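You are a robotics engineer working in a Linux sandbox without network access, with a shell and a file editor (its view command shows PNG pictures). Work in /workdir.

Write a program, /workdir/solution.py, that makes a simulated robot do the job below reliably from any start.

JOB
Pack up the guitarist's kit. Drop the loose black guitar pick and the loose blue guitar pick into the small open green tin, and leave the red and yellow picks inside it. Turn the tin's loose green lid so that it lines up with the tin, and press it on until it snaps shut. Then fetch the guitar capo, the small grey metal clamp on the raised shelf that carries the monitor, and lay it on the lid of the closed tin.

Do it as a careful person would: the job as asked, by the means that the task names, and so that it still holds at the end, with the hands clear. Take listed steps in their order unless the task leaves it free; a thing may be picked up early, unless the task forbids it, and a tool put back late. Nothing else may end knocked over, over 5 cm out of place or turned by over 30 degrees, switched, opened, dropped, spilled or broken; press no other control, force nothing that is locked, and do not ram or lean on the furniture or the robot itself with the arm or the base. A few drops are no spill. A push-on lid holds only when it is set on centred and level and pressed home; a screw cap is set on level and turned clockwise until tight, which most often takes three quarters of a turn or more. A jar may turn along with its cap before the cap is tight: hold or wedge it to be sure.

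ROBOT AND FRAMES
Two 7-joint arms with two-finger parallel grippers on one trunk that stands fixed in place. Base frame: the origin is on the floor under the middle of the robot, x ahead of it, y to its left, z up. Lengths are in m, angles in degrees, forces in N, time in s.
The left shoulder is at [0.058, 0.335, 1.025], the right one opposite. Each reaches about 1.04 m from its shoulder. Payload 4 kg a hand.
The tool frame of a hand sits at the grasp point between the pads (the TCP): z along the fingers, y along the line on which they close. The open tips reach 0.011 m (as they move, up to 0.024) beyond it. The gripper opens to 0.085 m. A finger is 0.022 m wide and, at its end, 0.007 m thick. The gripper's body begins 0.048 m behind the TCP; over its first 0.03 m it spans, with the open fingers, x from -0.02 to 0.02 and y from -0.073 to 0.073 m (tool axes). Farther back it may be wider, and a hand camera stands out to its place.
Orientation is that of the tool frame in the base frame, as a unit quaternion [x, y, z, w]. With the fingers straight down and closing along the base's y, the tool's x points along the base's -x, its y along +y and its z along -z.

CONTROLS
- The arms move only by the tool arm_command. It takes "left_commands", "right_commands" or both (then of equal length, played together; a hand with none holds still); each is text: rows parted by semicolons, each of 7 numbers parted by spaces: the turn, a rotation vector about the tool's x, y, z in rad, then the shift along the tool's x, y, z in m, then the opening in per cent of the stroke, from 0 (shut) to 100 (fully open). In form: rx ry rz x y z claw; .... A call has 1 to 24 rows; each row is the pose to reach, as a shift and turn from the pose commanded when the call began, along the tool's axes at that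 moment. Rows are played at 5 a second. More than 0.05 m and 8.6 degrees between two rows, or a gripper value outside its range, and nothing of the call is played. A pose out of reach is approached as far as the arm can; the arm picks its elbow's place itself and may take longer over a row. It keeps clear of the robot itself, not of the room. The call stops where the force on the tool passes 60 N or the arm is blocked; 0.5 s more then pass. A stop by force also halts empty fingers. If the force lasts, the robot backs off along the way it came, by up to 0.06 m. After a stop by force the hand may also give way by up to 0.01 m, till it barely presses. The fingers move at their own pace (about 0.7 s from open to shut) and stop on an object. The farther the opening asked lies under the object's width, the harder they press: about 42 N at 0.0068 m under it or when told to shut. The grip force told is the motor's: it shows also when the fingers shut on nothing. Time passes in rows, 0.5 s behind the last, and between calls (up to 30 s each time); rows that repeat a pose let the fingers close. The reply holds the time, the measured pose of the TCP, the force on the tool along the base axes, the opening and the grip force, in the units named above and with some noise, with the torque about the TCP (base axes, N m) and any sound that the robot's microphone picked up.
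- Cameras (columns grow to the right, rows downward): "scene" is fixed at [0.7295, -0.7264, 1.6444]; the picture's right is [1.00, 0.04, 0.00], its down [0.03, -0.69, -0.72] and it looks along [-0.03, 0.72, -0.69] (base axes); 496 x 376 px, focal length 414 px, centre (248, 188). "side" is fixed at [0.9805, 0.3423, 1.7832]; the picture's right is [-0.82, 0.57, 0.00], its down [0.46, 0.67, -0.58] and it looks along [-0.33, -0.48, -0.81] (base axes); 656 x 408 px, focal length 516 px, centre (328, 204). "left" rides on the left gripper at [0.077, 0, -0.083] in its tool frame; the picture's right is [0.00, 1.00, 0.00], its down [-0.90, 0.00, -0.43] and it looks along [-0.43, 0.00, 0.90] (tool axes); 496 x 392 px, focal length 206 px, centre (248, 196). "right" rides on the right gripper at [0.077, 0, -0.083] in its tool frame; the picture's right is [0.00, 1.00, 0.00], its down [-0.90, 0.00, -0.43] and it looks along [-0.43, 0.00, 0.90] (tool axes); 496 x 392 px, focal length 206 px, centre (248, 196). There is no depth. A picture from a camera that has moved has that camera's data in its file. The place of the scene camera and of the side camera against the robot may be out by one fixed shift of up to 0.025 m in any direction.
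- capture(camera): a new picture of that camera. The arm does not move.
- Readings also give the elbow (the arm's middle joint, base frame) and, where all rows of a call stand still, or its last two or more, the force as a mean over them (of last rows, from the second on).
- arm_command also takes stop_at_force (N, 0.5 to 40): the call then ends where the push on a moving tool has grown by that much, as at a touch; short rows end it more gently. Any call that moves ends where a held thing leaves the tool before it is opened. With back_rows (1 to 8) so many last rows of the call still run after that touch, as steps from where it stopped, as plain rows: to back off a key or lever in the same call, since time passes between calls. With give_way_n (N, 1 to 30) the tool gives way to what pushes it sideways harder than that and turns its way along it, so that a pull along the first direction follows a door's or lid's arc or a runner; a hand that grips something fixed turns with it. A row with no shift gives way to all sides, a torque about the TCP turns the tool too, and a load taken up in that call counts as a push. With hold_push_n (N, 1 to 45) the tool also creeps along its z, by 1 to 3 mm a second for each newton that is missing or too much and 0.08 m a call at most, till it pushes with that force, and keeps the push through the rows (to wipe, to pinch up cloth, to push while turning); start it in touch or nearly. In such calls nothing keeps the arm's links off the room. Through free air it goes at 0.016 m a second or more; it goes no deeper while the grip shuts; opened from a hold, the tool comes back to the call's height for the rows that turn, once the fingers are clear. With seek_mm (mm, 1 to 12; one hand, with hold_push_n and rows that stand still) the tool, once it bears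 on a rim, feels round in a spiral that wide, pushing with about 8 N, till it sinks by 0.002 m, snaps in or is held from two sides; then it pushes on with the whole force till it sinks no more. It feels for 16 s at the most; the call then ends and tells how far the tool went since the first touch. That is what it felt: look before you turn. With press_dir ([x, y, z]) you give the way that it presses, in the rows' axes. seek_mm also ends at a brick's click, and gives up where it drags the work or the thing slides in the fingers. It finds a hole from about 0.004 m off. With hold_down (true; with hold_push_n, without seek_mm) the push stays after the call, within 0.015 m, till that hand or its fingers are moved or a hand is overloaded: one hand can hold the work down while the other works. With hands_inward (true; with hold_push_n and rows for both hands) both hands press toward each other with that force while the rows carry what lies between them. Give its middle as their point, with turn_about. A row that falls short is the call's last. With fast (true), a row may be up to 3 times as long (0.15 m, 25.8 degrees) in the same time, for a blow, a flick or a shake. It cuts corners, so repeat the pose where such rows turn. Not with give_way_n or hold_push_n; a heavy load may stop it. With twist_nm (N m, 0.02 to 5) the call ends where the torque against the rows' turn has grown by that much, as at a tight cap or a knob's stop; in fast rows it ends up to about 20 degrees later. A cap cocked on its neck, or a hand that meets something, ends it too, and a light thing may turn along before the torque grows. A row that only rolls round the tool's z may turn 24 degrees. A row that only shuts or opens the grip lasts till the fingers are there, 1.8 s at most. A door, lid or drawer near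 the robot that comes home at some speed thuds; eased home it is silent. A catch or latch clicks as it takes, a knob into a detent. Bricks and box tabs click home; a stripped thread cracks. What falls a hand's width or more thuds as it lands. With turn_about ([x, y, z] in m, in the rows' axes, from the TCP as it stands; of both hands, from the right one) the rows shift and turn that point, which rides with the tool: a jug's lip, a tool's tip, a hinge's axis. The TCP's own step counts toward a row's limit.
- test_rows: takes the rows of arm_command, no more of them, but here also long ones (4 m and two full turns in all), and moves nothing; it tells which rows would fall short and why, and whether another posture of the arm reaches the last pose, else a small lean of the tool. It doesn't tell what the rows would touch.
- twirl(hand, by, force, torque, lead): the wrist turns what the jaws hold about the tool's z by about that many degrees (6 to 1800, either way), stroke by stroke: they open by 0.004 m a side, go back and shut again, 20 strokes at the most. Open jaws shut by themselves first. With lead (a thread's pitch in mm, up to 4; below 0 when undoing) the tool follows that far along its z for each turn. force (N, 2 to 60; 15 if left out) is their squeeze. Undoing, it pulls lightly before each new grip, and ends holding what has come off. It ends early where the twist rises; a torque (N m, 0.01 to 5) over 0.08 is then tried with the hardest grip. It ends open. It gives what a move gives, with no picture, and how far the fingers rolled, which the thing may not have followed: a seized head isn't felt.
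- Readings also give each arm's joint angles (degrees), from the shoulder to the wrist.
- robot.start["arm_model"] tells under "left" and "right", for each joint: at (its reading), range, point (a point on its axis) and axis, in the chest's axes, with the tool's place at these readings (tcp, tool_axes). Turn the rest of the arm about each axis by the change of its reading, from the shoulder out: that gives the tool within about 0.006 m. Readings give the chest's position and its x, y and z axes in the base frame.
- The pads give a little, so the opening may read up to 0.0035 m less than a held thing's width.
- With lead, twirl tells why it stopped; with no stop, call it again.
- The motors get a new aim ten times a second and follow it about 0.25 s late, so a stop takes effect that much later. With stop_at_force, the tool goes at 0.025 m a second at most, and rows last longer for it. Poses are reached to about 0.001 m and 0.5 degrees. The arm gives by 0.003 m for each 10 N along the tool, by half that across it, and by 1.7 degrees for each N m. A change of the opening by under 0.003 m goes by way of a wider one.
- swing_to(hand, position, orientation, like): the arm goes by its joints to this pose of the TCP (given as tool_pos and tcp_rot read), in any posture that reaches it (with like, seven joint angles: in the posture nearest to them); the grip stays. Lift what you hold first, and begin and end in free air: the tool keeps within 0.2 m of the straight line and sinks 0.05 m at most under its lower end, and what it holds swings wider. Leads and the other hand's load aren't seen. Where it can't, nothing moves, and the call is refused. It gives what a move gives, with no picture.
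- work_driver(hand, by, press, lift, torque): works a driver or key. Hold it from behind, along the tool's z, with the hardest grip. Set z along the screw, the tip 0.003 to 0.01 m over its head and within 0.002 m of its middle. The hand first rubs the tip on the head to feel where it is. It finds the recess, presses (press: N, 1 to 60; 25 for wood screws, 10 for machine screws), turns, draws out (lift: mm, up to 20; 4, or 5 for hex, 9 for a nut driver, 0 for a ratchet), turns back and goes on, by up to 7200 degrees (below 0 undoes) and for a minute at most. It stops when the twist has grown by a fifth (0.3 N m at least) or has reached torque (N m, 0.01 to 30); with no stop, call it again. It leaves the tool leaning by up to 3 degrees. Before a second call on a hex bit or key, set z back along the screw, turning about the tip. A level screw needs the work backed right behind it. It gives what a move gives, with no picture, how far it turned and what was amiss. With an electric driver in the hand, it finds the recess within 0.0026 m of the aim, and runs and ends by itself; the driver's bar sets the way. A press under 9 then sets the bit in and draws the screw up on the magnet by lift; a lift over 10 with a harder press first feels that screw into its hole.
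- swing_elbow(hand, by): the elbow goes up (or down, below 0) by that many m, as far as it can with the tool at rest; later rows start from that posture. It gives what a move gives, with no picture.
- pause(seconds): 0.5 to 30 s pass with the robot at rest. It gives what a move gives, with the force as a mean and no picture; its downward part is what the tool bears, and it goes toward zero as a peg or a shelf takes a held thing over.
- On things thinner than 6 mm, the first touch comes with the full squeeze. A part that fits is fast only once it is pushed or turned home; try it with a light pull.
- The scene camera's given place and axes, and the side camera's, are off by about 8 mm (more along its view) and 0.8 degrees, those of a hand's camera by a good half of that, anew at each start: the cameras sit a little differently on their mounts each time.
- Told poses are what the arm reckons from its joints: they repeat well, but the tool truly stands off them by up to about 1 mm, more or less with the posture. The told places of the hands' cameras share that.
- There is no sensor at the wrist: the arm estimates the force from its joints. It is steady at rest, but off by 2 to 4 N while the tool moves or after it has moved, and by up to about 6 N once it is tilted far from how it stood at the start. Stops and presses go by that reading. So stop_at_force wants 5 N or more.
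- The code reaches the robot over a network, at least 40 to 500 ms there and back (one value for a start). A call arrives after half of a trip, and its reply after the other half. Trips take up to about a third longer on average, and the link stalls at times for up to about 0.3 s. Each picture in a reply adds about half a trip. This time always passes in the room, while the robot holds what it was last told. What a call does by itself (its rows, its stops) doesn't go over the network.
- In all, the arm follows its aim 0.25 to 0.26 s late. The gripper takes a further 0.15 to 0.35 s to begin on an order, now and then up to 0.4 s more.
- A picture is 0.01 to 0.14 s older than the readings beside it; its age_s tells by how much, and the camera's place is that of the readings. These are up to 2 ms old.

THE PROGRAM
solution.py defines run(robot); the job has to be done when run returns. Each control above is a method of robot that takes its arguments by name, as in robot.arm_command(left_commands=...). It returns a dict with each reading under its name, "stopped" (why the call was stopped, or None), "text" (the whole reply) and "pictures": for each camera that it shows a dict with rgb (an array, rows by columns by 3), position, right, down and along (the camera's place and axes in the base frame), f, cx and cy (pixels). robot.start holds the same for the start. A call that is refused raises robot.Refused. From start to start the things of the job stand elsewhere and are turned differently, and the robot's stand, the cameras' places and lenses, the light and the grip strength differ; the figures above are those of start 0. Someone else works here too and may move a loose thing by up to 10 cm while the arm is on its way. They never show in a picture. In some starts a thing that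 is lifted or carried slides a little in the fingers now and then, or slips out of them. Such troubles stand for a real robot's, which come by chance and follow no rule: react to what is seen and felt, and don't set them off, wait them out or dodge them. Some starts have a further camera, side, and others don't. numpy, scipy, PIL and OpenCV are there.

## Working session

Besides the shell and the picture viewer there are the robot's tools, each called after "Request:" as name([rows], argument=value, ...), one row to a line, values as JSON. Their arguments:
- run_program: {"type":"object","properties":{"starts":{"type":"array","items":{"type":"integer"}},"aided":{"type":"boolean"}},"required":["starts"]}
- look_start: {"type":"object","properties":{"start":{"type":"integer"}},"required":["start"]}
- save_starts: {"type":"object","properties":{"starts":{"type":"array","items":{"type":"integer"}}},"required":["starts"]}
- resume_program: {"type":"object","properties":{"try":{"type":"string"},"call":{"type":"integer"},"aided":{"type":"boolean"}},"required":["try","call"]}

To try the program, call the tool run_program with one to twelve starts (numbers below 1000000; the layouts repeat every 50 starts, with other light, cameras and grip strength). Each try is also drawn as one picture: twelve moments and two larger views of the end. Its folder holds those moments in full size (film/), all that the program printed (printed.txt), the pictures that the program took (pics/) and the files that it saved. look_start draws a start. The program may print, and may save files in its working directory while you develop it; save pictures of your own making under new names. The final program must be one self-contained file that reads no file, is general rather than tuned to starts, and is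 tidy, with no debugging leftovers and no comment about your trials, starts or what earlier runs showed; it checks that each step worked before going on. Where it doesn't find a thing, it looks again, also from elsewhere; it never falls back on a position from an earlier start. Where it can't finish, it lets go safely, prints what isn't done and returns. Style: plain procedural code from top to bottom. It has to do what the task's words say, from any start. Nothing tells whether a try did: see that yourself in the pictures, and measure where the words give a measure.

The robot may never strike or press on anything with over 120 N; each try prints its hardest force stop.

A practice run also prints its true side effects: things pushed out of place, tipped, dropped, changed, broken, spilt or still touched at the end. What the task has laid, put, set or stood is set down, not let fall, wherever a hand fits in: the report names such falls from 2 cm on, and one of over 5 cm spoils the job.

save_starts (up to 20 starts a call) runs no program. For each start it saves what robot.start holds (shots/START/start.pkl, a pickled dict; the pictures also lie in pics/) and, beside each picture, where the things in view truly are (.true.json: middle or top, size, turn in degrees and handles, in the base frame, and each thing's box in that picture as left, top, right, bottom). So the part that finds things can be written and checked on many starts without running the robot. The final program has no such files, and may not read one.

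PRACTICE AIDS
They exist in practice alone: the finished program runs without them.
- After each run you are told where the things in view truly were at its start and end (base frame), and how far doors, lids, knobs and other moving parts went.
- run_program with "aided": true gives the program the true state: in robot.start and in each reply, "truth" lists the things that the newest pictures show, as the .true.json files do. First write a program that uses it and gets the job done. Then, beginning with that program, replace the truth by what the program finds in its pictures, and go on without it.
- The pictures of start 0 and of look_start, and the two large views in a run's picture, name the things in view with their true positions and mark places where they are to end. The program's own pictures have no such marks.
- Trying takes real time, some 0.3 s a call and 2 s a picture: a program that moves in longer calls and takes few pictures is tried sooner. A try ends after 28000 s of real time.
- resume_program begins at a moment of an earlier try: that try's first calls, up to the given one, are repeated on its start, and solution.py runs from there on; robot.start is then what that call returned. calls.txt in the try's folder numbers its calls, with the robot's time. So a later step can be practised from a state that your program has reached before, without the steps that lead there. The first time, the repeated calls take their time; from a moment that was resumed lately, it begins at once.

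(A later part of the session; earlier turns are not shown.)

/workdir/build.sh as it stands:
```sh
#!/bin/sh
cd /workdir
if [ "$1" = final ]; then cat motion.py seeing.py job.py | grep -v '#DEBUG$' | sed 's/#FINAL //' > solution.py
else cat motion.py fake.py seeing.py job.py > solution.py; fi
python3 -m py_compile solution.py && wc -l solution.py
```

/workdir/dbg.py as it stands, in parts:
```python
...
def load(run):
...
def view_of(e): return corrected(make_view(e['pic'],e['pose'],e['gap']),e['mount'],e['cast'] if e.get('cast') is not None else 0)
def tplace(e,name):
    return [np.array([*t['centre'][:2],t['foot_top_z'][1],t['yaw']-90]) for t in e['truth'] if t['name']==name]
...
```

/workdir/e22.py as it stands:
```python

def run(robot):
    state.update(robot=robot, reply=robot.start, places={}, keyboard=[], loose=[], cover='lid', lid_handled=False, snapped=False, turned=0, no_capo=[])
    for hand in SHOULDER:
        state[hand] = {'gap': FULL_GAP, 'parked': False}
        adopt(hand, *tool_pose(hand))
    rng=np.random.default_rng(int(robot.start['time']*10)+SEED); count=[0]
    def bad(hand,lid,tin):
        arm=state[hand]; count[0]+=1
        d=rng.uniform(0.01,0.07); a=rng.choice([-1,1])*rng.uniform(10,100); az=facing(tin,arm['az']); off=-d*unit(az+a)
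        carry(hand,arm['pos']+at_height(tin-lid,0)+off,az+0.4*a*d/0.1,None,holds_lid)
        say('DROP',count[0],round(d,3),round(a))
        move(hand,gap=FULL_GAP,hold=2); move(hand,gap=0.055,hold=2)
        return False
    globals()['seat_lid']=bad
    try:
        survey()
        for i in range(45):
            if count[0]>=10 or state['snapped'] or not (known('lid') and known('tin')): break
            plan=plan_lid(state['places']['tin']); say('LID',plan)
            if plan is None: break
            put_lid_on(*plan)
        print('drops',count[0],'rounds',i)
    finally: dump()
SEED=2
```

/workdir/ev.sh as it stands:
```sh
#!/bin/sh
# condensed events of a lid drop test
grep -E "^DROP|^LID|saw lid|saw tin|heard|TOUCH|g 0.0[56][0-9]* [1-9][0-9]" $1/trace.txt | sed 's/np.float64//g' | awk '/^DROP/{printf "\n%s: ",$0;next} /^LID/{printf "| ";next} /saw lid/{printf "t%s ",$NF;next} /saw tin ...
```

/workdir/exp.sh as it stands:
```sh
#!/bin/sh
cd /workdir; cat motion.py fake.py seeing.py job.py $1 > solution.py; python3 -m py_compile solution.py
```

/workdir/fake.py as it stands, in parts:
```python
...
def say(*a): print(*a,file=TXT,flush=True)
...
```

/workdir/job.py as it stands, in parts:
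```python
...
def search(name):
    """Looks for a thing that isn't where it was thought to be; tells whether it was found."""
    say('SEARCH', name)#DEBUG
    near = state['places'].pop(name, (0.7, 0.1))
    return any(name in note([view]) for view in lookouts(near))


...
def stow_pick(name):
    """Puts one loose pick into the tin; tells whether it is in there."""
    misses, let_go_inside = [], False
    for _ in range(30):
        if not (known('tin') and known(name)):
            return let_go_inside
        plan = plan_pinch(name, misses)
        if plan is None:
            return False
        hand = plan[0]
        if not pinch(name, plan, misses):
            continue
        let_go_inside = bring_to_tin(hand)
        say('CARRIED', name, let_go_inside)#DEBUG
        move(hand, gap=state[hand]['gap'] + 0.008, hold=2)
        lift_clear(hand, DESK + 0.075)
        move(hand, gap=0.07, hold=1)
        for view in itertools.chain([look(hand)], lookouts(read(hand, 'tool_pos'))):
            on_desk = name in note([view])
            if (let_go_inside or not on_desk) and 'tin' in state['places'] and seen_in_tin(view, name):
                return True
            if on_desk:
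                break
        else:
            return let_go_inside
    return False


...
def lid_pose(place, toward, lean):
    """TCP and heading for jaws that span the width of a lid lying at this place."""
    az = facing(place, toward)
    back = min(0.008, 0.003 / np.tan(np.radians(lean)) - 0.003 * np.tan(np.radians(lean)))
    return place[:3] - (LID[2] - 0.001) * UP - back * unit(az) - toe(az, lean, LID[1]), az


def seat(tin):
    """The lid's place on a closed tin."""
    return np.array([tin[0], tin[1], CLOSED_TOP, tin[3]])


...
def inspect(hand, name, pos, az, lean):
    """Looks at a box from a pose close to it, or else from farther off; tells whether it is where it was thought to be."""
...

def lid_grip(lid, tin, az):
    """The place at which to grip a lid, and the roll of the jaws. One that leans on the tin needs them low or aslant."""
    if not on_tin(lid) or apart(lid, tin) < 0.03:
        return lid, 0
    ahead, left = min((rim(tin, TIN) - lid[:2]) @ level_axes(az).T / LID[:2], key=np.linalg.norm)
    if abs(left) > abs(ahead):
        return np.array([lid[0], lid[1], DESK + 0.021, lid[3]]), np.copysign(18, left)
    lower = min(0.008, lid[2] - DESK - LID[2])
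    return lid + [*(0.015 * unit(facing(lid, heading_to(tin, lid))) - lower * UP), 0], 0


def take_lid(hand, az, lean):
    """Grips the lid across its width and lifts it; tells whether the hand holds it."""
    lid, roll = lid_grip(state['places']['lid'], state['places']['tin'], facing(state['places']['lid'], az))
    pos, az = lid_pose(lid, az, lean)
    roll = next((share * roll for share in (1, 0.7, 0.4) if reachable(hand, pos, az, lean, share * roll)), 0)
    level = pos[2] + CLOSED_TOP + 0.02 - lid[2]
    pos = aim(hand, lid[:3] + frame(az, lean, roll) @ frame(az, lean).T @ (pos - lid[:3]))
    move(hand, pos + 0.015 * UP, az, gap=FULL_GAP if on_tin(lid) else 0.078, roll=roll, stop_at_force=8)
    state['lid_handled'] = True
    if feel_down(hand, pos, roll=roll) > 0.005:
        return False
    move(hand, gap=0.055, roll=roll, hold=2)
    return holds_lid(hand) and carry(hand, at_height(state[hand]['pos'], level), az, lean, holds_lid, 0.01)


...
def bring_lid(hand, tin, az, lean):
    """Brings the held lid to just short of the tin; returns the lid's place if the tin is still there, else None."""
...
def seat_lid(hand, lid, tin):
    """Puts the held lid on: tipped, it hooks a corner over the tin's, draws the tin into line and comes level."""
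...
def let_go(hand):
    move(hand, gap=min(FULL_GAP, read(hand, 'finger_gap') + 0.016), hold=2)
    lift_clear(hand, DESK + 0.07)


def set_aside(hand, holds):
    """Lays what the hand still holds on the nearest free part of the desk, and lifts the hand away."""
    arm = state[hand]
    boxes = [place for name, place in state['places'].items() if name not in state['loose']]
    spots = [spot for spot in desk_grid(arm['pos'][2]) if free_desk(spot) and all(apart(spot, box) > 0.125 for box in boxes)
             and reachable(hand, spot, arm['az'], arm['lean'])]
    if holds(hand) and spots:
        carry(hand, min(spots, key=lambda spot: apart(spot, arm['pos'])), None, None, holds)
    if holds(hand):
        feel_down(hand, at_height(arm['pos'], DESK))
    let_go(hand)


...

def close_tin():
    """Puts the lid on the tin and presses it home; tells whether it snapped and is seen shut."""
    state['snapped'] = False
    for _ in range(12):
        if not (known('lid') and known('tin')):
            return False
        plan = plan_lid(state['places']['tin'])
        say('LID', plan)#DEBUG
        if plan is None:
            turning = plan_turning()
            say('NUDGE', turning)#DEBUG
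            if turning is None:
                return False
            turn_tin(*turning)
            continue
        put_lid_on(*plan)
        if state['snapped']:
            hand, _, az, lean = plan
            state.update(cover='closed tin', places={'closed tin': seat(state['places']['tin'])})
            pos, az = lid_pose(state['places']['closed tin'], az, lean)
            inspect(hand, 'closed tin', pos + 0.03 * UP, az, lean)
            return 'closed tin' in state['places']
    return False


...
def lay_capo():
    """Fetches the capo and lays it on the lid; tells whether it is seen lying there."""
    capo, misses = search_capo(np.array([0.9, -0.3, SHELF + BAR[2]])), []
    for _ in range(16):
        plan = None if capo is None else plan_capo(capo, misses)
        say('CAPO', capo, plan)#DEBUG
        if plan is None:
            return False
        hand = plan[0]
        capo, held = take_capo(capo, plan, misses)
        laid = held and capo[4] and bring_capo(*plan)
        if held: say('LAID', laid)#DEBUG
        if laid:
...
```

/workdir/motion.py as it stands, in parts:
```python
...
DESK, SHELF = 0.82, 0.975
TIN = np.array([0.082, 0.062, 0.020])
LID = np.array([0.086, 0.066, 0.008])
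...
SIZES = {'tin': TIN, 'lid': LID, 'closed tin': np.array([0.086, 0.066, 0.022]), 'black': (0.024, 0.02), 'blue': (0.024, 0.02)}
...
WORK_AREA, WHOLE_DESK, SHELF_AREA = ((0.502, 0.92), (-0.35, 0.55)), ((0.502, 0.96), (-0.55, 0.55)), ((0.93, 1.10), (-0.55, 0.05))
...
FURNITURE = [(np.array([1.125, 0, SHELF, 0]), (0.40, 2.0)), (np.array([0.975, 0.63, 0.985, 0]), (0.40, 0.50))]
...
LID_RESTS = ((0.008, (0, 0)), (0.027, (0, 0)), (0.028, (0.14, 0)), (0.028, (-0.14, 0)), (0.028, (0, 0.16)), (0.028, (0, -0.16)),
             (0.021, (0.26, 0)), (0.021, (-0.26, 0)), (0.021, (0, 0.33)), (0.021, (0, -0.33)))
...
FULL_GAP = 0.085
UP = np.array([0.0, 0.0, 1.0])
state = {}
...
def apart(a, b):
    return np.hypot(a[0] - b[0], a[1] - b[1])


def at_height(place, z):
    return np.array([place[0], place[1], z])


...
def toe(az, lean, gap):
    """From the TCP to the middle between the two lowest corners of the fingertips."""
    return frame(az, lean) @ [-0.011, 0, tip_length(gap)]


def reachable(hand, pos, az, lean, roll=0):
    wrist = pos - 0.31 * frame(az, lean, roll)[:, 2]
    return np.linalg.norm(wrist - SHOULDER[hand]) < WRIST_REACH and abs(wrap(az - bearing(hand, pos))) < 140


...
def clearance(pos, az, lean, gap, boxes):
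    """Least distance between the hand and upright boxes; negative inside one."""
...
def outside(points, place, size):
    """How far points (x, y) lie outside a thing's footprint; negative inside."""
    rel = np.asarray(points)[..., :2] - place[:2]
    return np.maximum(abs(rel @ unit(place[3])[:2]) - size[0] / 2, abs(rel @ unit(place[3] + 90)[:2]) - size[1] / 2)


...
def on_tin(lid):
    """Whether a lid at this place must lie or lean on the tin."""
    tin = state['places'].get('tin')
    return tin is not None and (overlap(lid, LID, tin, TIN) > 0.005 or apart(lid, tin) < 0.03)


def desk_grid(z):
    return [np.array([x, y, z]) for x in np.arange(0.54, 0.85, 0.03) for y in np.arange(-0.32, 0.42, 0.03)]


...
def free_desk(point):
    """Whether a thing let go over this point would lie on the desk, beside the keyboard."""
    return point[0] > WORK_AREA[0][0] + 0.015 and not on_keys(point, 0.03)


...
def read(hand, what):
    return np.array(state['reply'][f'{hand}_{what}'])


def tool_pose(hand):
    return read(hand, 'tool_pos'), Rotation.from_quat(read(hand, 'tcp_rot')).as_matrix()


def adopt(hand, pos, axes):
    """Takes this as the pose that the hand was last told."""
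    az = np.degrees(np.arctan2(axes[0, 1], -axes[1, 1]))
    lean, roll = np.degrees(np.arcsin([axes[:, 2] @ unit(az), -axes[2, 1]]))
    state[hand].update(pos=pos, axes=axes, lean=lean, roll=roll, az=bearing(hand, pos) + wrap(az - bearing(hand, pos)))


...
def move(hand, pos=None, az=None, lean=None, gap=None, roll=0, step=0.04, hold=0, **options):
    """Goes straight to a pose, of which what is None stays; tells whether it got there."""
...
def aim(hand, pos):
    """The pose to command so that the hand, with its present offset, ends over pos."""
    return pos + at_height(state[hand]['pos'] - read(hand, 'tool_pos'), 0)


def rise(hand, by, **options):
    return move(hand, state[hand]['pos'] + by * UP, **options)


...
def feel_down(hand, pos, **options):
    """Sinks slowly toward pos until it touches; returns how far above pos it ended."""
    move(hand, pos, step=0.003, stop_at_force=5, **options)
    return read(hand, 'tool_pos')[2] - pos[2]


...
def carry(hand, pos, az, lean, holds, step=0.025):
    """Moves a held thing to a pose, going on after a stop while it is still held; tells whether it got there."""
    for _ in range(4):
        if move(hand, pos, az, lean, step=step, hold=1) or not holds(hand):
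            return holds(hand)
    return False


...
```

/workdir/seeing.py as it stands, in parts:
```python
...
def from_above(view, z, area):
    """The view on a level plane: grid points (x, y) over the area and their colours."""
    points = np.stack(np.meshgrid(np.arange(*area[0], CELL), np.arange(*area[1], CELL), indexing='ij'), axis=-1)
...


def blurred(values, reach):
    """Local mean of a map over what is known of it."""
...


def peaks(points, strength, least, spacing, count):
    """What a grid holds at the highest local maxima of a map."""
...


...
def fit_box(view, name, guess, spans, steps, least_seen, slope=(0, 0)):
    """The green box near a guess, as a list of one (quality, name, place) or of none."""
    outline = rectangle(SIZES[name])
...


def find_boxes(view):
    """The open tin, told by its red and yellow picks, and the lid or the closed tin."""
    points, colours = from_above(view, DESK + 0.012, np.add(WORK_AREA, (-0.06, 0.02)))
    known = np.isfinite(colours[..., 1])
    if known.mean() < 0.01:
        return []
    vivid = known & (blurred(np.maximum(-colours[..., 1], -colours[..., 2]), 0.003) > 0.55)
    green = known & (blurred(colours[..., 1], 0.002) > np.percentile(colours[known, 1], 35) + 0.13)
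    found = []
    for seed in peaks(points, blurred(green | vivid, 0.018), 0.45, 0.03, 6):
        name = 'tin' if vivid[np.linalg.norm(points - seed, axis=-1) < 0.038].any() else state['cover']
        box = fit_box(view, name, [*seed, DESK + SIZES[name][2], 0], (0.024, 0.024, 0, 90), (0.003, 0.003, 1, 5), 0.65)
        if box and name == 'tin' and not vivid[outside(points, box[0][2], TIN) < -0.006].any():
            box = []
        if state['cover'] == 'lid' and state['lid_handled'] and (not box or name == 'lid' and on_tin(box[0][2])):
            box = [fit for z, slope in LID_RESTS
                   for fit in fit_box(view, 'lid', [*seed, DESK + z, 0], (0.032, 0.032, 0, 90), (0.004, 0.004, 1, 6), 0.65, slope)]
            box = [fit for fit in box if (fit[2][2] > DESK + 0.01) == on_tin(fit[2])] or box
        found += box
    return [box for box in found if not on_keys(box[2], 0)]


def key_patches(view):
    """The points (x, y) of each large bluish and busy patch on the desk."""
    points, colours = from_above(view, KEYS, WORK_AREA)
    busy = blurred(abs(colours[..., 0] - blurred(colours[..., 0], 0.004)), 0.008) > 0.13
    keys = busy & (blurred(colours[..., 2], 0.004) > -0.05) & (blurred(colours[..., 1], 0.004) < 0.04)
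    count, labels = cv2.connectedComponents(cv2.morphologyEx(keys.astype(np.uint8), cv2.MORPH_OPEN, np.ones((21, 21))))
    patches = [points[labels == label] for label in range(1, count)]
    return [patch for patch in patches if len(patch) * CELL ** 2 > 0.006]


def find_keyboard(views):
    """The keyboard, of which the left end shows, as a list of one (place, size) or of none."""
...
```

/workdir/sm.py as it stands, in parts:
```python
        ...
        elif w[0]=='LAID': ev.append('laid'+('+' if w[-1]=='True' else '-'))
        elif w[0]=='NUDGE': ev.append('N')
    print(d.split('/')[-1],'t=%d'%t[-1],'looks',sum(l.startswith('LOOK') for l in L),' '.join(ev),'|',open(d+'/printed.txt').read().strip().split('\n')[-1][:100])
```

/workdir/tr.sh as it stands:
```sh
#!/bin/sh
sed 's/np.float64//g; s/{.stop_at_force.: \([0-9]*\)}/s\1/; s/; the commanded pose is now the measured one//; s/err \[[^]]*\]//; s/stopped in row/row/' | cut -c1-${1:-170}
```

View /workdir/v/a.png

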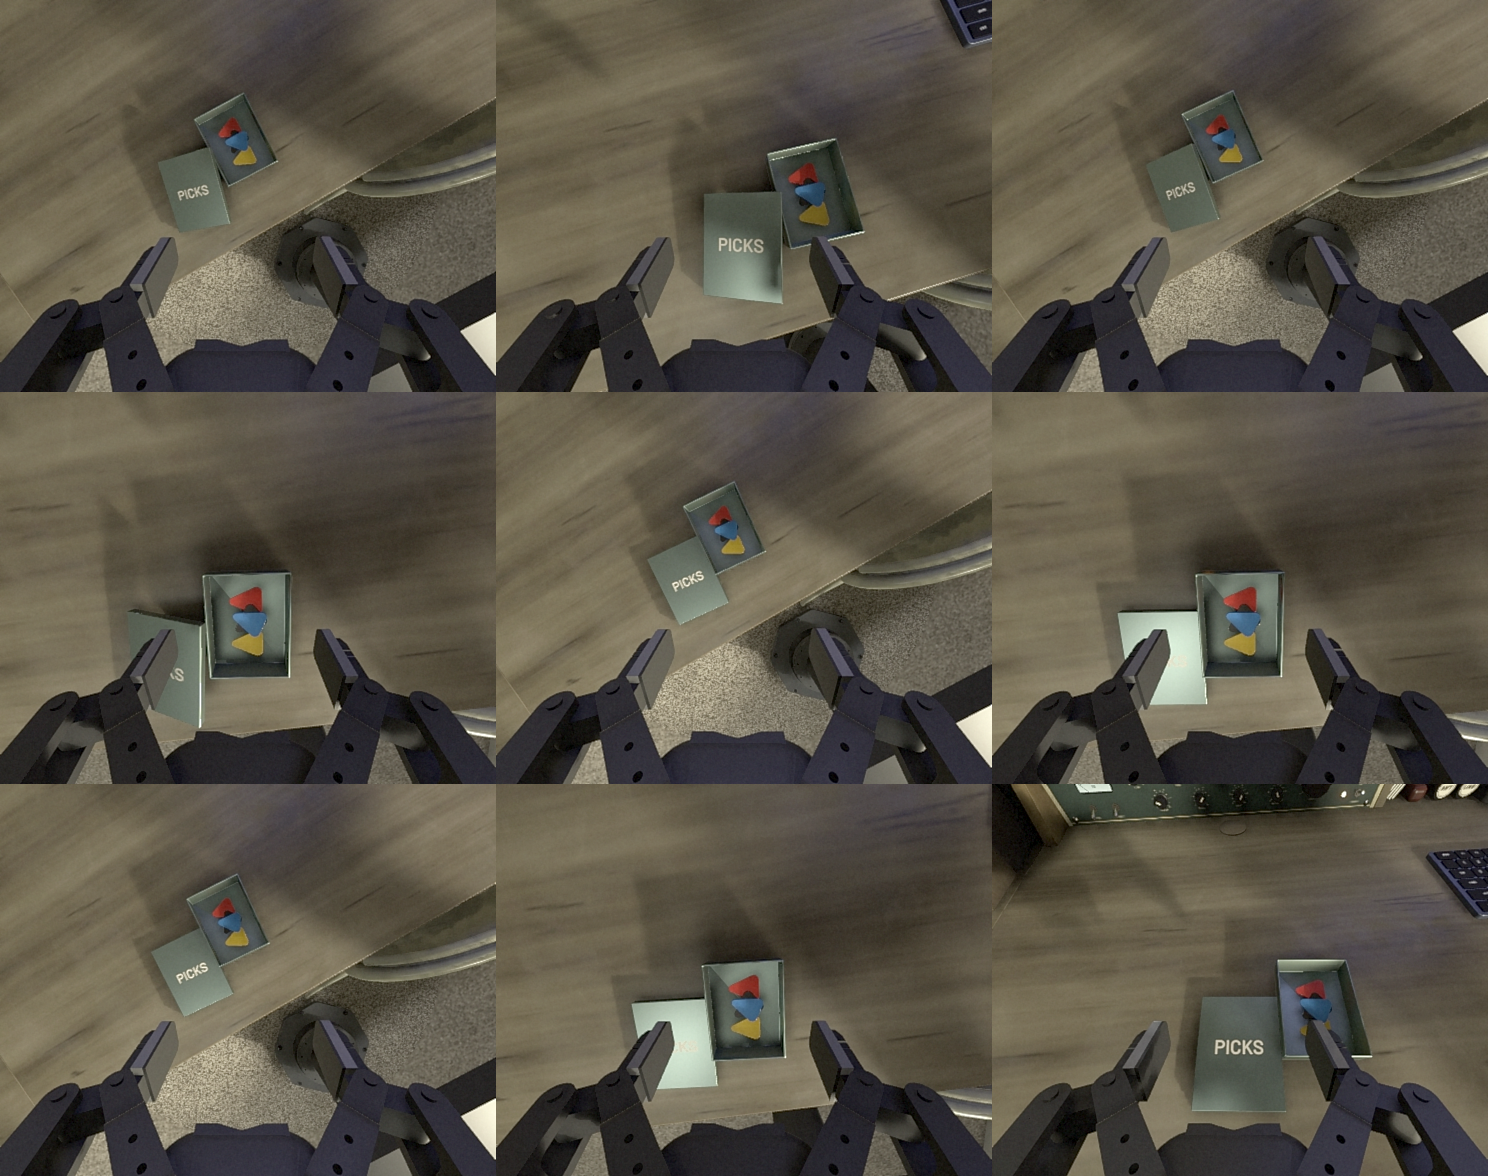

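```bash
cd /workdir; python3 - <<'E'
s=open('seeing.py').read()
old=s[s.index("def find_boxes(view):"):s.index("def key_patches")]
new='''def plausible(boxes, vivid_points):
    """Those boxes that stand clear of keys and furniture, and show the red or yellow pick only if they are the tin."""
    return [(quality, name, place) for quality, name, place in boxes
            if all(outside(place, *thing) > 0.02 for thing in FURNITURE + state['keyboard'])
            and (name == 'tin') == (outside(vivid_points, place, TIN) < (-0.006 if name == 'tin' else -0.018)).any()]


def find_boxes(view):
    """The open tin, told by its red and yellow picks, and the lid or the closed tin."""
    points, colours = from_above(view, DESK + 0.012, np.add(WORK_AREA, (-0.06, 0.02)))
    known = np.isfinite(colours[..., 1])
    if known.mean() < 0.01:
        return []
    vivid = known & (blurred(np.maximum(-colours[..., 1], -colours[..., 2]), 0.003) > 0.55)
    green = known & (blurred(colours[..., 1], 0.002) > np.percentile(colours[known, 1], 35) + 0.13)
    seeds = list(peaks(points, blurred(green | vivid, 0.018), 0.45, 0.03, 6))
    may_lean = state['cover'] == 'lid' and state['lid_handled']
    if may_lean and 'tin' in state['places']:
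        beside = peaks(points, blurred(green & (outside(points, state['places']['tin'], TIN) > 0.004), 0.018), 0.45, 0.03, 6)
        seeds += [seed for seed in beside if all(apart(seed, other) > 0.01 for other in seeds)]
    found = []
    for seed in seeds:
        name = 'tin' if vivid[np.linalg.norm(points - seed, axis=-1) < 0.038].any() else state['cover']
        box = fit_box(view, name, [*seed, DESK + SIZES[name][2], 0], (0.024, 0.024, 0, 90), (0.003, 0.003, 1, 5), 0.65)
        box = plausible(box, points[vivid])
        if may_lean and (not box or name == 'lid' and on_tin(box[0][2])):
            box = [fit for z, slope in LID_RESTS
                   for fit in fit_box(view, 'lid', [*seed, DESK + z, 0], (0.032, 0.032, 0, 90), (0.004, 0.004, 1, 6), 0.65, slope)]
            box = plausible(box, points[vivid])
            box = [fit for fit in box if (fit[2][2] > DESK + 0.01) == on_tin(fit[2])] or box
        found += box
    return found


'''
s=s.replace(old,new)
open('seeing.py','w').write(s)

j=open('job.py').read()
j=j.replace('''def lid_grip(lid, tin, az):''','''def lies_flat(lid):
    return lid[2] < DESK + LID[2] + 0.004 and not on_tin(lid)


def lid_grip(lid, tin, az):''')
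j=j.replace("    if not on_tin(lid) or apart(lid, tin) < 0.03:\n        return lid, 0","    if lies_flat(lid) or apart(lid, tin) < 0.03:\n        return lid, 0")
j=j.replace("gap=FULL_GAP if on_tin(lid) else 0.078","gap=0.078 if lies_flat(lid) else FULL_GAP")
old=j[j.index("def set_aside("):j.index("def close_tin")]
new='''def free_spot(hand):
    """The nearest point at the hand's height that lies over a free part of the desk."""
    arm = state[hand]
    boxes = [place for name, place in state['places'].items() if name not in state['loose']]
    spots = [spot for spot in desk_grid(arm['pos'][2]) if free_desk(spot) and all(apart(spot, box) > 0.125 for box in boxes)
             and reachable(hand, spot, arm['az'], arm['lean'])]
    return min(spots, key=lambda spot: apart(spot, arm['pos']), default=arm['pos'])


def set_aside(hand, holds):
    """Lays what the hand still holds on the nearest free part of the desk, and lifts the hand away."""
    if holds(hand):
        carry(hand, free_spot(hand), None, None, holds)
    if holds(hand):
        feel_down(hand, at_height(state[hand]['pos'], DESK))
    let_go(hand)


def touch_lid(hand, lid):
    """Sets the shut fingertips on the middle of the lid."""
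    az, lean = state[hand]['az'], state[hand]['lean']
    pos = lid[:3] - toe(az, lean, 0)
    move(hand, gap=0, hold=2)
    move(hand, aim(hand, pos) + 0.012 * UP, az, lean, stop_at_force=8)
    feel_down(hand, at_height(state[hand]['pos'], pos[2] - 0.002))


def slide_lid(hand):
    """Draws a lid that lies too close to the tin to be gripped over to a free spot."""
    say('SLIDE')#DEBUG
    rise(hand, 0.015)
    touch_lid(hand, state['places'].pop('lid'))
    move(hand, free_spot(hand) - 0.0015 * UP, step=0.006)
    rise(hand, 0.05)


def press_lid(hand):
    """Presses the seated lid home."""
    touch_lid(hand, seat(state['places']['tin']))
    for push in (25, 38):
        if not state['snapped']:
            move(hand, hold=7, hold_push_n=push, press_dir=(state[hand]['axes'].T @ -UP).tolist())
    # A push leaves the commanded pose deeper than the measured one, by an amount that only shows in free air.
    rise(hand, 0.05, hold=2)
    adopt(hand, *tool_pose(hand))


def put_lid_on(hand, lid_az, tin_az, lean):
    """One try at closing the tin. A lid that lies on the tin or hard by it is only brought to a free part of the desk."""
    flat = lies_flat(state['places']['lid'])
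    pos, az = lid_pose(seat(state['places']['tin']), tin_az, lean)
    # Measured from the pose in which the lid will go on, the camera's errors cancel.
    if flat and not inspect(hand, 'tin', pos + 0.018 * UP, az, lean):
        return
    pos, az = lid_pose(state['places']['lid'], lid_az, lean)
    if not inspect(hand, 'lid', pos + 0.035 * UP, az, lean):
        return
    lid, tin = state['places']['lid'], state['places']['tin']
    if lies_flat(lid) and clearance(*lid_pose(lid, lid_az, lean), lean, 0.078, [(tin, TIN)]) < 0.001:
        slide_lid(hand)
    else:
        lid = bring_lid(hand, tin, tin_az, lean) if take_lid(hand, lid_az, lean) and flat else None
        if lid is not None and seat_lid(hand, lid, tin):
            move(hand, gap=0.078, hold=2)
            rise(hand, 0.03)
            if not state['snapped']:
                press_lid(hand)
            say('SNAP', state['snapped'])#DEBUG
        else:
            set_aside(hand, holds_lid)
    if not state['snapped']:
        state['places']['lid'] = state[hand]['pos']
        search('lid')


'''
j=j.replace(old,new)
open('job.py','w').write(j)
E
./build.sh; cat > t44.py <<'E'
exec(open('/workdir/dbg.py').read())
import sys,time
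L=load(sys.argv[1]); state['lid_handled']=True
state['keyboard']=find_keyboard([view_of(e) for e in L[:6]])
for i in map(int,sys.argv[2:]):
    state['places']=dict(L[i]['places']); t=time.time()
    print(i,[(round(float(q),2),n,p.round(3).tolist()) for q,n,p in sorted(find_boxes(view_of(L[i])),key=lambda s:-s[0])[:3]],'true',[p.round(3).tolist() for p in tplace(L[i],'tin lid')],'%.1fs'%(time.time()-t))
E
python3 t44.py 069_start79 37 38 39 40 41 42 43 44 45 46 47 48;  python3 t44.py 068_start72 51 52 53 54 55
```

```text
1420 solution.py
37 [(0.92, 'lid', [0.577, 0.156, 0.841, -15.938]), (0.92, 'lid', [0.577, 0.156, 0.841, -15.938])] true [[0.578, 0.157, 0.848, -197.0]] 4.9s
38 [] true [[0.578, 0.157, 0.848, -197.0]] 4.3s
39 [(0.89, 'lid', [0.577, 0.156, 0.841, -16.312]), (0.89, 'lid', [0.576, 0.156, 0.841, -16.312])] true [[0.578, 0.157, 0.848, -197.0]] 4.6s
40 [(0.87, 'lid', [0.581, 0.158, 0.841, -12.188]), (0.87, 'lid', [0.581, 0.158, 0.841, -12.188])] true [[0.582, 0.16, 0.847, -191.0]] 4.5s
41 [(0.92, 'tin', [0.608, 0.091, 0.84, -6.094]), (0.58, 'lid', [0.575, 0.166, 0.828, -19.844])] true [[0.582, 0.16, 0.847, -191.0]] 0.5s
42 [(0.84, 'lid', [0.581, 0.159, 0.828, -5.781])] true [[0.583, 0.159, 0.827, -186.0]] 2.4s
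43 [(0.97, 'tin', [0.609, 0.091, 0.84, -3.906]), (0.71, 'lid', [0.583, 0.16, 0.828, -5.312])] true [[0.583, 0.159, 0.827, -186.0]] 0.5s
44 [(0.84, 'lid', [0.582, 0.158, 0.828, -5.625])] true [[0.584, 0.159, 0.827, -185.0]] 2.4s
45 [(1.0, 'tin', [0.61, 0.092, 0.84, -3.906]), (0.66, 'lid', [0.583, 0.161, 0.828, -3.125])] true [[0.584, 0.159, 0.827, -185.0]] 0.5s
46 [(0.87, 'lid', [0.582, 0.16, 0.828, -4.688]), (0.84, 'lid', [0.582, 0.16, 0.828, -4.688])] true [[0.584, 0.159, 0.827, -185.0]] 2.4s
47 [(0.89, 'tin', [0.611, 0.092, 0.84, -5.625])] true [[0.584, 0.159, 0.827, -185.0]] 4.5s
48 [] true [[0.584, 0.159, 0.827, -185.0]] 10.8s
51 [] true [[0.727, -0.018, 0.851, -99.0]] 4.7s
52 [(0.89, 'lid', [0.729, -0.019, 0.841, 80.062]), (0.89, 'lid', [0.729, -0.019, 0.841, 80.062])] true [[0.727, -0.018, 0.851, -99.0]] 4.5s
53 [] true [[0.727, -0.018, 0.851, -99.0]] 4.7s
54 [(0.84, 'lid', [0.728, -0.02, 0.841, 80.062]), (0.84, 'lid', [0.728, -0.02, 0.841, 80.062])] true [[0.727, -0.018, 0.851, -99.0]] 4.7s
55 [] true [[0.727, -0.018, 0.851, -99.0]] 4.8s
```

```bash
cd /workdir; python3 - <<'E'
j=open('job.py').read()
j=j.replace("    state['lid_handled'] = True\n    if feel_down(hand, pos, roll=roll)","    if feel_down(hand, pos, roll=roll)")
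j=j.replace("    lid, tin = state['places']['lid'], state['places']['tin']\n    if lies_flat(lid) and clearance","    lid, tin = state['places']['lid'], state['places']['tin']\n    state['lid_handled'] = True\n    if lies_flat(lid) and clearance")
open('job.py','w').write(j)
e=open('e22.py').read()
e=e.replace("d=rng.uniform(0.01,0.07); a=rng.choice([-1,1])*rng.uniform(10,100)","d=rng.uniform(0.06,0.078); a=rng.choice([-1,1])*rng.uniform(60,100)").replace("SEED=2","SEED=3").replace("count[0]>=10","count[0]>=7").replace("range(45)","range(30)")
open('e22.py','w').write(e)
E
sed -i 's/"^DROP|/"^SLIDE|^DROP|/; s/\/^LID\/{printf "| ";next}/\/^LID\/{printf "| ";next} \/^SLIDE\/{printf "SLIDE ";next}/' ev.sh; ./exp.sh e22.py
```

```text
(no output)
```

Request:
resume_program(try="024_start79", call=59, aided=true)

```text
start 79: the program ran to its end; ended at 545 s after 270 calls; force stops 0; side effects: none; picture: runs/070_start79/film.png
truly, at the start (base frame, m): guitar pick middle [0.516, 0.038, 0.821], turned -156.0 degrees; pick tin middle [0.602, 0.082, 0.83], turned 87.0 degrees; guitar pick middle [0.831, 0.098, 0.821], turned 140.0 degrees; guitar capo middle [0.988, -0.308, 0.987], turned -93.0 degrees; tin lid middle [0.63, 0.2, 0.824], turned -90.0 degrees; guitar pick middle [0.583, 0.085, 0.825], turned 177.0 degrees; guitar pick middle [0.619, 0.083, 0.825], turned 177.0 degrees
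truly, at the end (base frame, m): guitar pick middle [0.601, 0.093, 0.825], turned -142.0 degrees; pick tin middle [0.599, 0.101, 0.83], turned 93.0 degrees; guitar pick middle [0.602, 0.093, 0.827], turned 154.0 degrees; guitar capo middle [0.988, -0.308, 0.987], turned -93.0 degrees; tin lid middle [0.598, 0.175, 0.824], turned -101.0 degrees; guitar pick middle [0.582, 0.096, 0.825], turned 180.0 degrees; guitar pick middle [0.618, 0.096, 0.825], turned 179.0 degrees; ctrl key middle [0.71, -0.128, 0.827], slid to -0.0 (shut 0.0, open 0.002); shift key middle [0.728, -0.135, 0.827], slid to -0.0 (shut 0.0, open 0.002); fn key middle [0.71, -0.154, 0.827], slid to -0.0 (shut 0.0, open 0.002); caps key middle [0.747, -0.131, 0.827], slid to -0.0 (shut 0.0, open 0.002); gel wrist rest middle [0.596, -0.61, 0.828]; tab key middle [0.765, -0.128, 0.827], slid to -0.0 (shut 0.0, open 0.002); alt key middle [0.71, -0.177, 0.827], slid to -0.0 (shut 0.0, open 0.002); letter z key middle [0.728, -0.165, 0.827], slid to -0.0 (shut 0.0, open 0.002); letter a key middle [0.747, -0.156, 0.827], slid to -0.0 (shut 0.0, open 0.002)
truly, parts that move: ctrl key slides from 0 (shut) to 2 (open) mm: -0 at the start, -0 to -0 on the way, -0 at the end; shift key slides from 0 (shut) to 2 (open) mm: -0 at the start, -0 to -0 on the way, -0 at the end; caps key slides from 0 (shut) to 2 (open) mm: -0 at the start, -0 to -0 on the way, -0 at the end; fn key slides from 0 (shut) to 2 (open) mm: -0 at the start, -0 to -0 on the way, -0 at the end; tab key slides from 0 (shut) to 2 (open) mm: -0 at the start, -0 to -0 on the way, -0 at the end; grave key slides from 0 (shut) to 2 (open) mm: -0 at the start, -0 to -0 on the way, -0 at the end; letter z key slides from 0 (shut) to 2 (open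) mm: -0 at the start, -0 to -0 on the way, -0 at the end; letter a key slides from 0 (shut) to 2 (open) mm: -0 at the start, -0 to -0 on the way, -0 at the end
drops 7 rounds 15
```

```bash
cd /workdir; ./ev.sh runs/070_start79 | cut -c1-900; grep -B4 -A14 '^SLIDE' runs/070_start79/trace.txt | ./tr.sh 115 | head -50
```

```text
t0 | t0 t0 g0.066 g0.066 g0.066 t0 g0.066 
DROP 1 0.075 -89: t0 | t0 SLIDE T t0 | t0 t0 g0.066 g0.066 g0.066 t0 g0.066 
DROP 2 0.069 -85: t0 | t0 t0 SLIDE t0 | t0 g0.066 g0.066 g0.066 t0 g0.066 
DROP 3 0.063 93: t15 | t15 t0 | t0 | t0 t0 SLIDE t0 | t0 t0 g0.066 g0.066 g0.066 t0 g0.066 
DROP 4 0.07 -75: t0 | t0 SLIDE t0 | t0 g0.066 g0.066 g0.066 t0 g0.066 
DROP 5 0.072 -70: t0 | t0 SLIDE t0 | t0 g0.066 g0.066 g0.066 t0 g0.066 
DROP 6 0.067 -98: t18 | t18 g0.066 g0.066 g0.066 T t0 | t0 g0.066 g0.066 g0.066 t0 g0.066 
DROP 7 0.066 -90: t0 
  l t=176 [0.5969 0.1655 0.8751] -27 52  F [0.0, 2.4, 0.7] g 0.0852 0.1    J [8, 35, -2, 130, 22, -37, -6]
LOOK 11 left inspect
   saw tin [ 0.6018  0.085   0.84   -1.4062] off [0.8 1. ] z 0.0 turn 1.6 tilt 0
   saw lid [  0.603    0.1633   0.828  -27.3438] off [-0.  -0.7] z 1.0 turn -0.3 tilt 0
SLIDE
  l t=187 [0.5969 0.1655 0.8901] -27 52  F [1.1, 3.1, 0.4] g 0.0852 0.1    J [8, 33, -3, 129, 22, -34, -7]
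  l t=189 [0.5969 0.1655 0.8901] -27 52  F [1.3, 2.9, 0.1] g 0.0 26.6    J [8, 33, -3, 129, 22, -34, -7]
  l t=191 [0.5919 0.1692 0.8635] -27 52  F [1.2, 1.1, 1.7] g 0.0 26.6   s8 J [8, 37, -1, 131, 21, -40, -5]
  l t=193 [0.5919 0.1692 0.8495] -27 52  F [0.3, 3.6, 2.1] g 0.0 24.0 TOUCH  s5 J [8, 39, -1, 131, 20, -42, -4]
  l t=195 [0.6    0.22   0.8493] -27 52  F [-1.3, 0.0, 3.3] g 0.0 23.9    J [-1, 39, -2, 130, 31, -42, -6]
  l t=196 [0.6    0.22   0.8993] -27 52  F [0.0, 1.4, 0.8] g 0.0 26.9    J [-4, 31, -5, 129, 36, -33, -12]
SEARCH lid
  l t=198 [0.47  0.27  0.955] -0 25  F [1.1, 1.4, 0.3] g 0.0852 0.1    J [0, 7, -13, 124, 16, 25, -25]
LOOK 12 left lookouts
   saw tin [ 0.6005  0.0848  0.84   -2.5   ] off [-0.5  0.8] z 0.0 turn 0.5 tilt 0
   saw lid [  0.6067   0.181    0.828  -27.6562] off [-2.3  0. ] z 1.0 turn 0.3 tilt 0
LID ('left', (-27.65625), (-2.5), 12)
  l t=201 [0.5998 0.0848 0.89  ] -2 12  F [0.8, -0.2, -0.9] g 0.0852 0.1    J [20, 40, -13, 81, 18, 50, -37]
  l t=202 [0.5998 0.0848 0.8719] -2 12  F [0.0, 0.9, -0.7] g 0.0852 0.0    J [20, 41, -12, 83, 18, 47, -37]
--
  l t=232 [0.5975 0.1598 0.8762] -19 37  F [-0.2, 1.3, 0.5] g 0.0852 0.1    J [20, 30, 5, 118, 40, -6, -39]
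LOOK 18 left inspect
   saw tin [ 0.6019  0.0848  0.84   -2.0312] off [0.9 0.8] z 0.0 turn 1.0 tilt 0
   saw lid [  0.6004   0.1594   0.828  -18.4375] off [-0.6 -0.6] z 1.0 turn -0.4 tilt 0
SLIDE
  l t=234 [0.5975 0.1598 0.8912] -19 37  F [-0.6, 2.4, -0.6] g 0.0852 0.1    J [17, 28, 1, 117, 41, -3, -39]
  l t=236 [0.5975 0.1598 0.8912] -19 37  F [-0.4, 2.2, -0.4] g 0.0 25.8    J [17, 28, 0, 117, 41, -3, -39]
  l t=238 [0.5948 0.1615 0.8659] -19 37  F [-0.1, 1.4, 0.3] g 0.0 25.3   s8 J [24, 31, 10, 119, 42, -10, -42]
  l t=239 [0.5948 0.1615 0.8519] -19 37  F [0.7, 3.2, 2.0] g 0.0 23.8   s5 J [26, 33, 13, 120, 40, -13, -41]
  l t=242 [0.6    0.22   0.8504] -19 37  F [-0.9, -0.3, 7.0] g 0.0 24.2    J [14, 32, 8, 121, 48, -15, -40]
  l t=243 [0.6    0.22   0.9004] -19 37  F [0.4, 1.4, -1.3] g 0.0 25.8    J [-2, 27, -13, 118, 59, -1, -48]
SEARCH lid
  l t=244 [0.47  0.27  0.955] -0 25  F [1.0, 1.0, -0.2] g 0.0852 0.1    J [-28, 11, -45, 124, 31, 28, -40]
LOOK 19 left lookouts
   saw tin [ 0.6007  0.085   0.84   -2.3438] off [-0.3  1. ] z 0.0 turn 0.7 tilt 0
   saw lid [  0.6057   0.1933   0.828  -18.9062] off [-1.3  0.3] z 1.0 turn 0.1 tilt 0
LID ('left', (-18.90625), (-2.34375), 12)
  l t=248 [0.5999 0.085  0.89  ] -2 12  F [-0.7, 0.0, -0.5] g 0.0852 0.1    J [6, 45, -38, 81, 39, 56, -52]
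  l t=250 [0.5999 0.085  0.8719] -2 12  F [0.7, 1.4, 1.0] g 0.0852 0.1    J [6, 46, -37, 82, 40, 54, -53]
--
  r t=330 [0.6048 0.0259 0.8762] 16 32  F [-0.8, 0.7, 0.3] g 0.0852 0.1    J [25, 41, -22, 93, 61, 30, -72]
LOOK 29 right inspect
   saw tin [0.5991 0.1009 0.84   3.75  ] off [0.1 0.9] z 0.0 turn 0.8 tilt 0
   saw lid [ 0.6068  0.0275  0.828  14.8438] off [-0.2  0.5] z 1.0 turn -0.2 tilt 0
SLIDE
  r t=332 [0.6048 0.0259 0.8912] 16 32  F [-0.5, 1.2, 0.3] g 0.0852 0.1    J [24, 40, -24, 92, 59, 32, -69]
  r t=335 [0.6048 0.0259 0.8912] 16 32  F [-1.3, 1.9, 1.1] g 0.0 27.1    J [24, 40, -24, 92, 59, 32, -69]
  r t=337 [0.6038 0.0246 0.8663] 16 32  F [0.7, 1.0, 0.2] g 0.0 27.8   s8 J [25, 42, -22, 94, 64, 29, -75]
  r t=338 [0.6038 0.0246 0.8523] 16 32  F [-0.4, 0.8, 2.0] g 0.0 23.8   s5 J [26, 43, -20, 95, 65, 27, -77]
  r t=341 [ 0.66   -0.02    0.8508] 16 32  F [-0.7, 2.0, 1.5] g 0.0 27.8    J [17, 46, -23, 90, 62, 26, -65]
```

```bash
cd /workdir; python3 - <<'E'
j=open('job.py').read()
j=j.replace("    for _ in range(12):\n        if not (known('lid')","    for _ in range(16):\n        if not (known('lid')")
open('job.py','w').write(j)
E
sed -i "s/elif w\[0\]=='NUDGE': ev.append('N')/elif w[0]=='NUDGE': ev.append('N')\n        elif w[0]=='SLIDE': ev.append('slide')/" sm.py; ./build.sh; for f in motion seeing job; do cp $f.py ${f}_071.py; done
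```

```text
1420 solution.py
```

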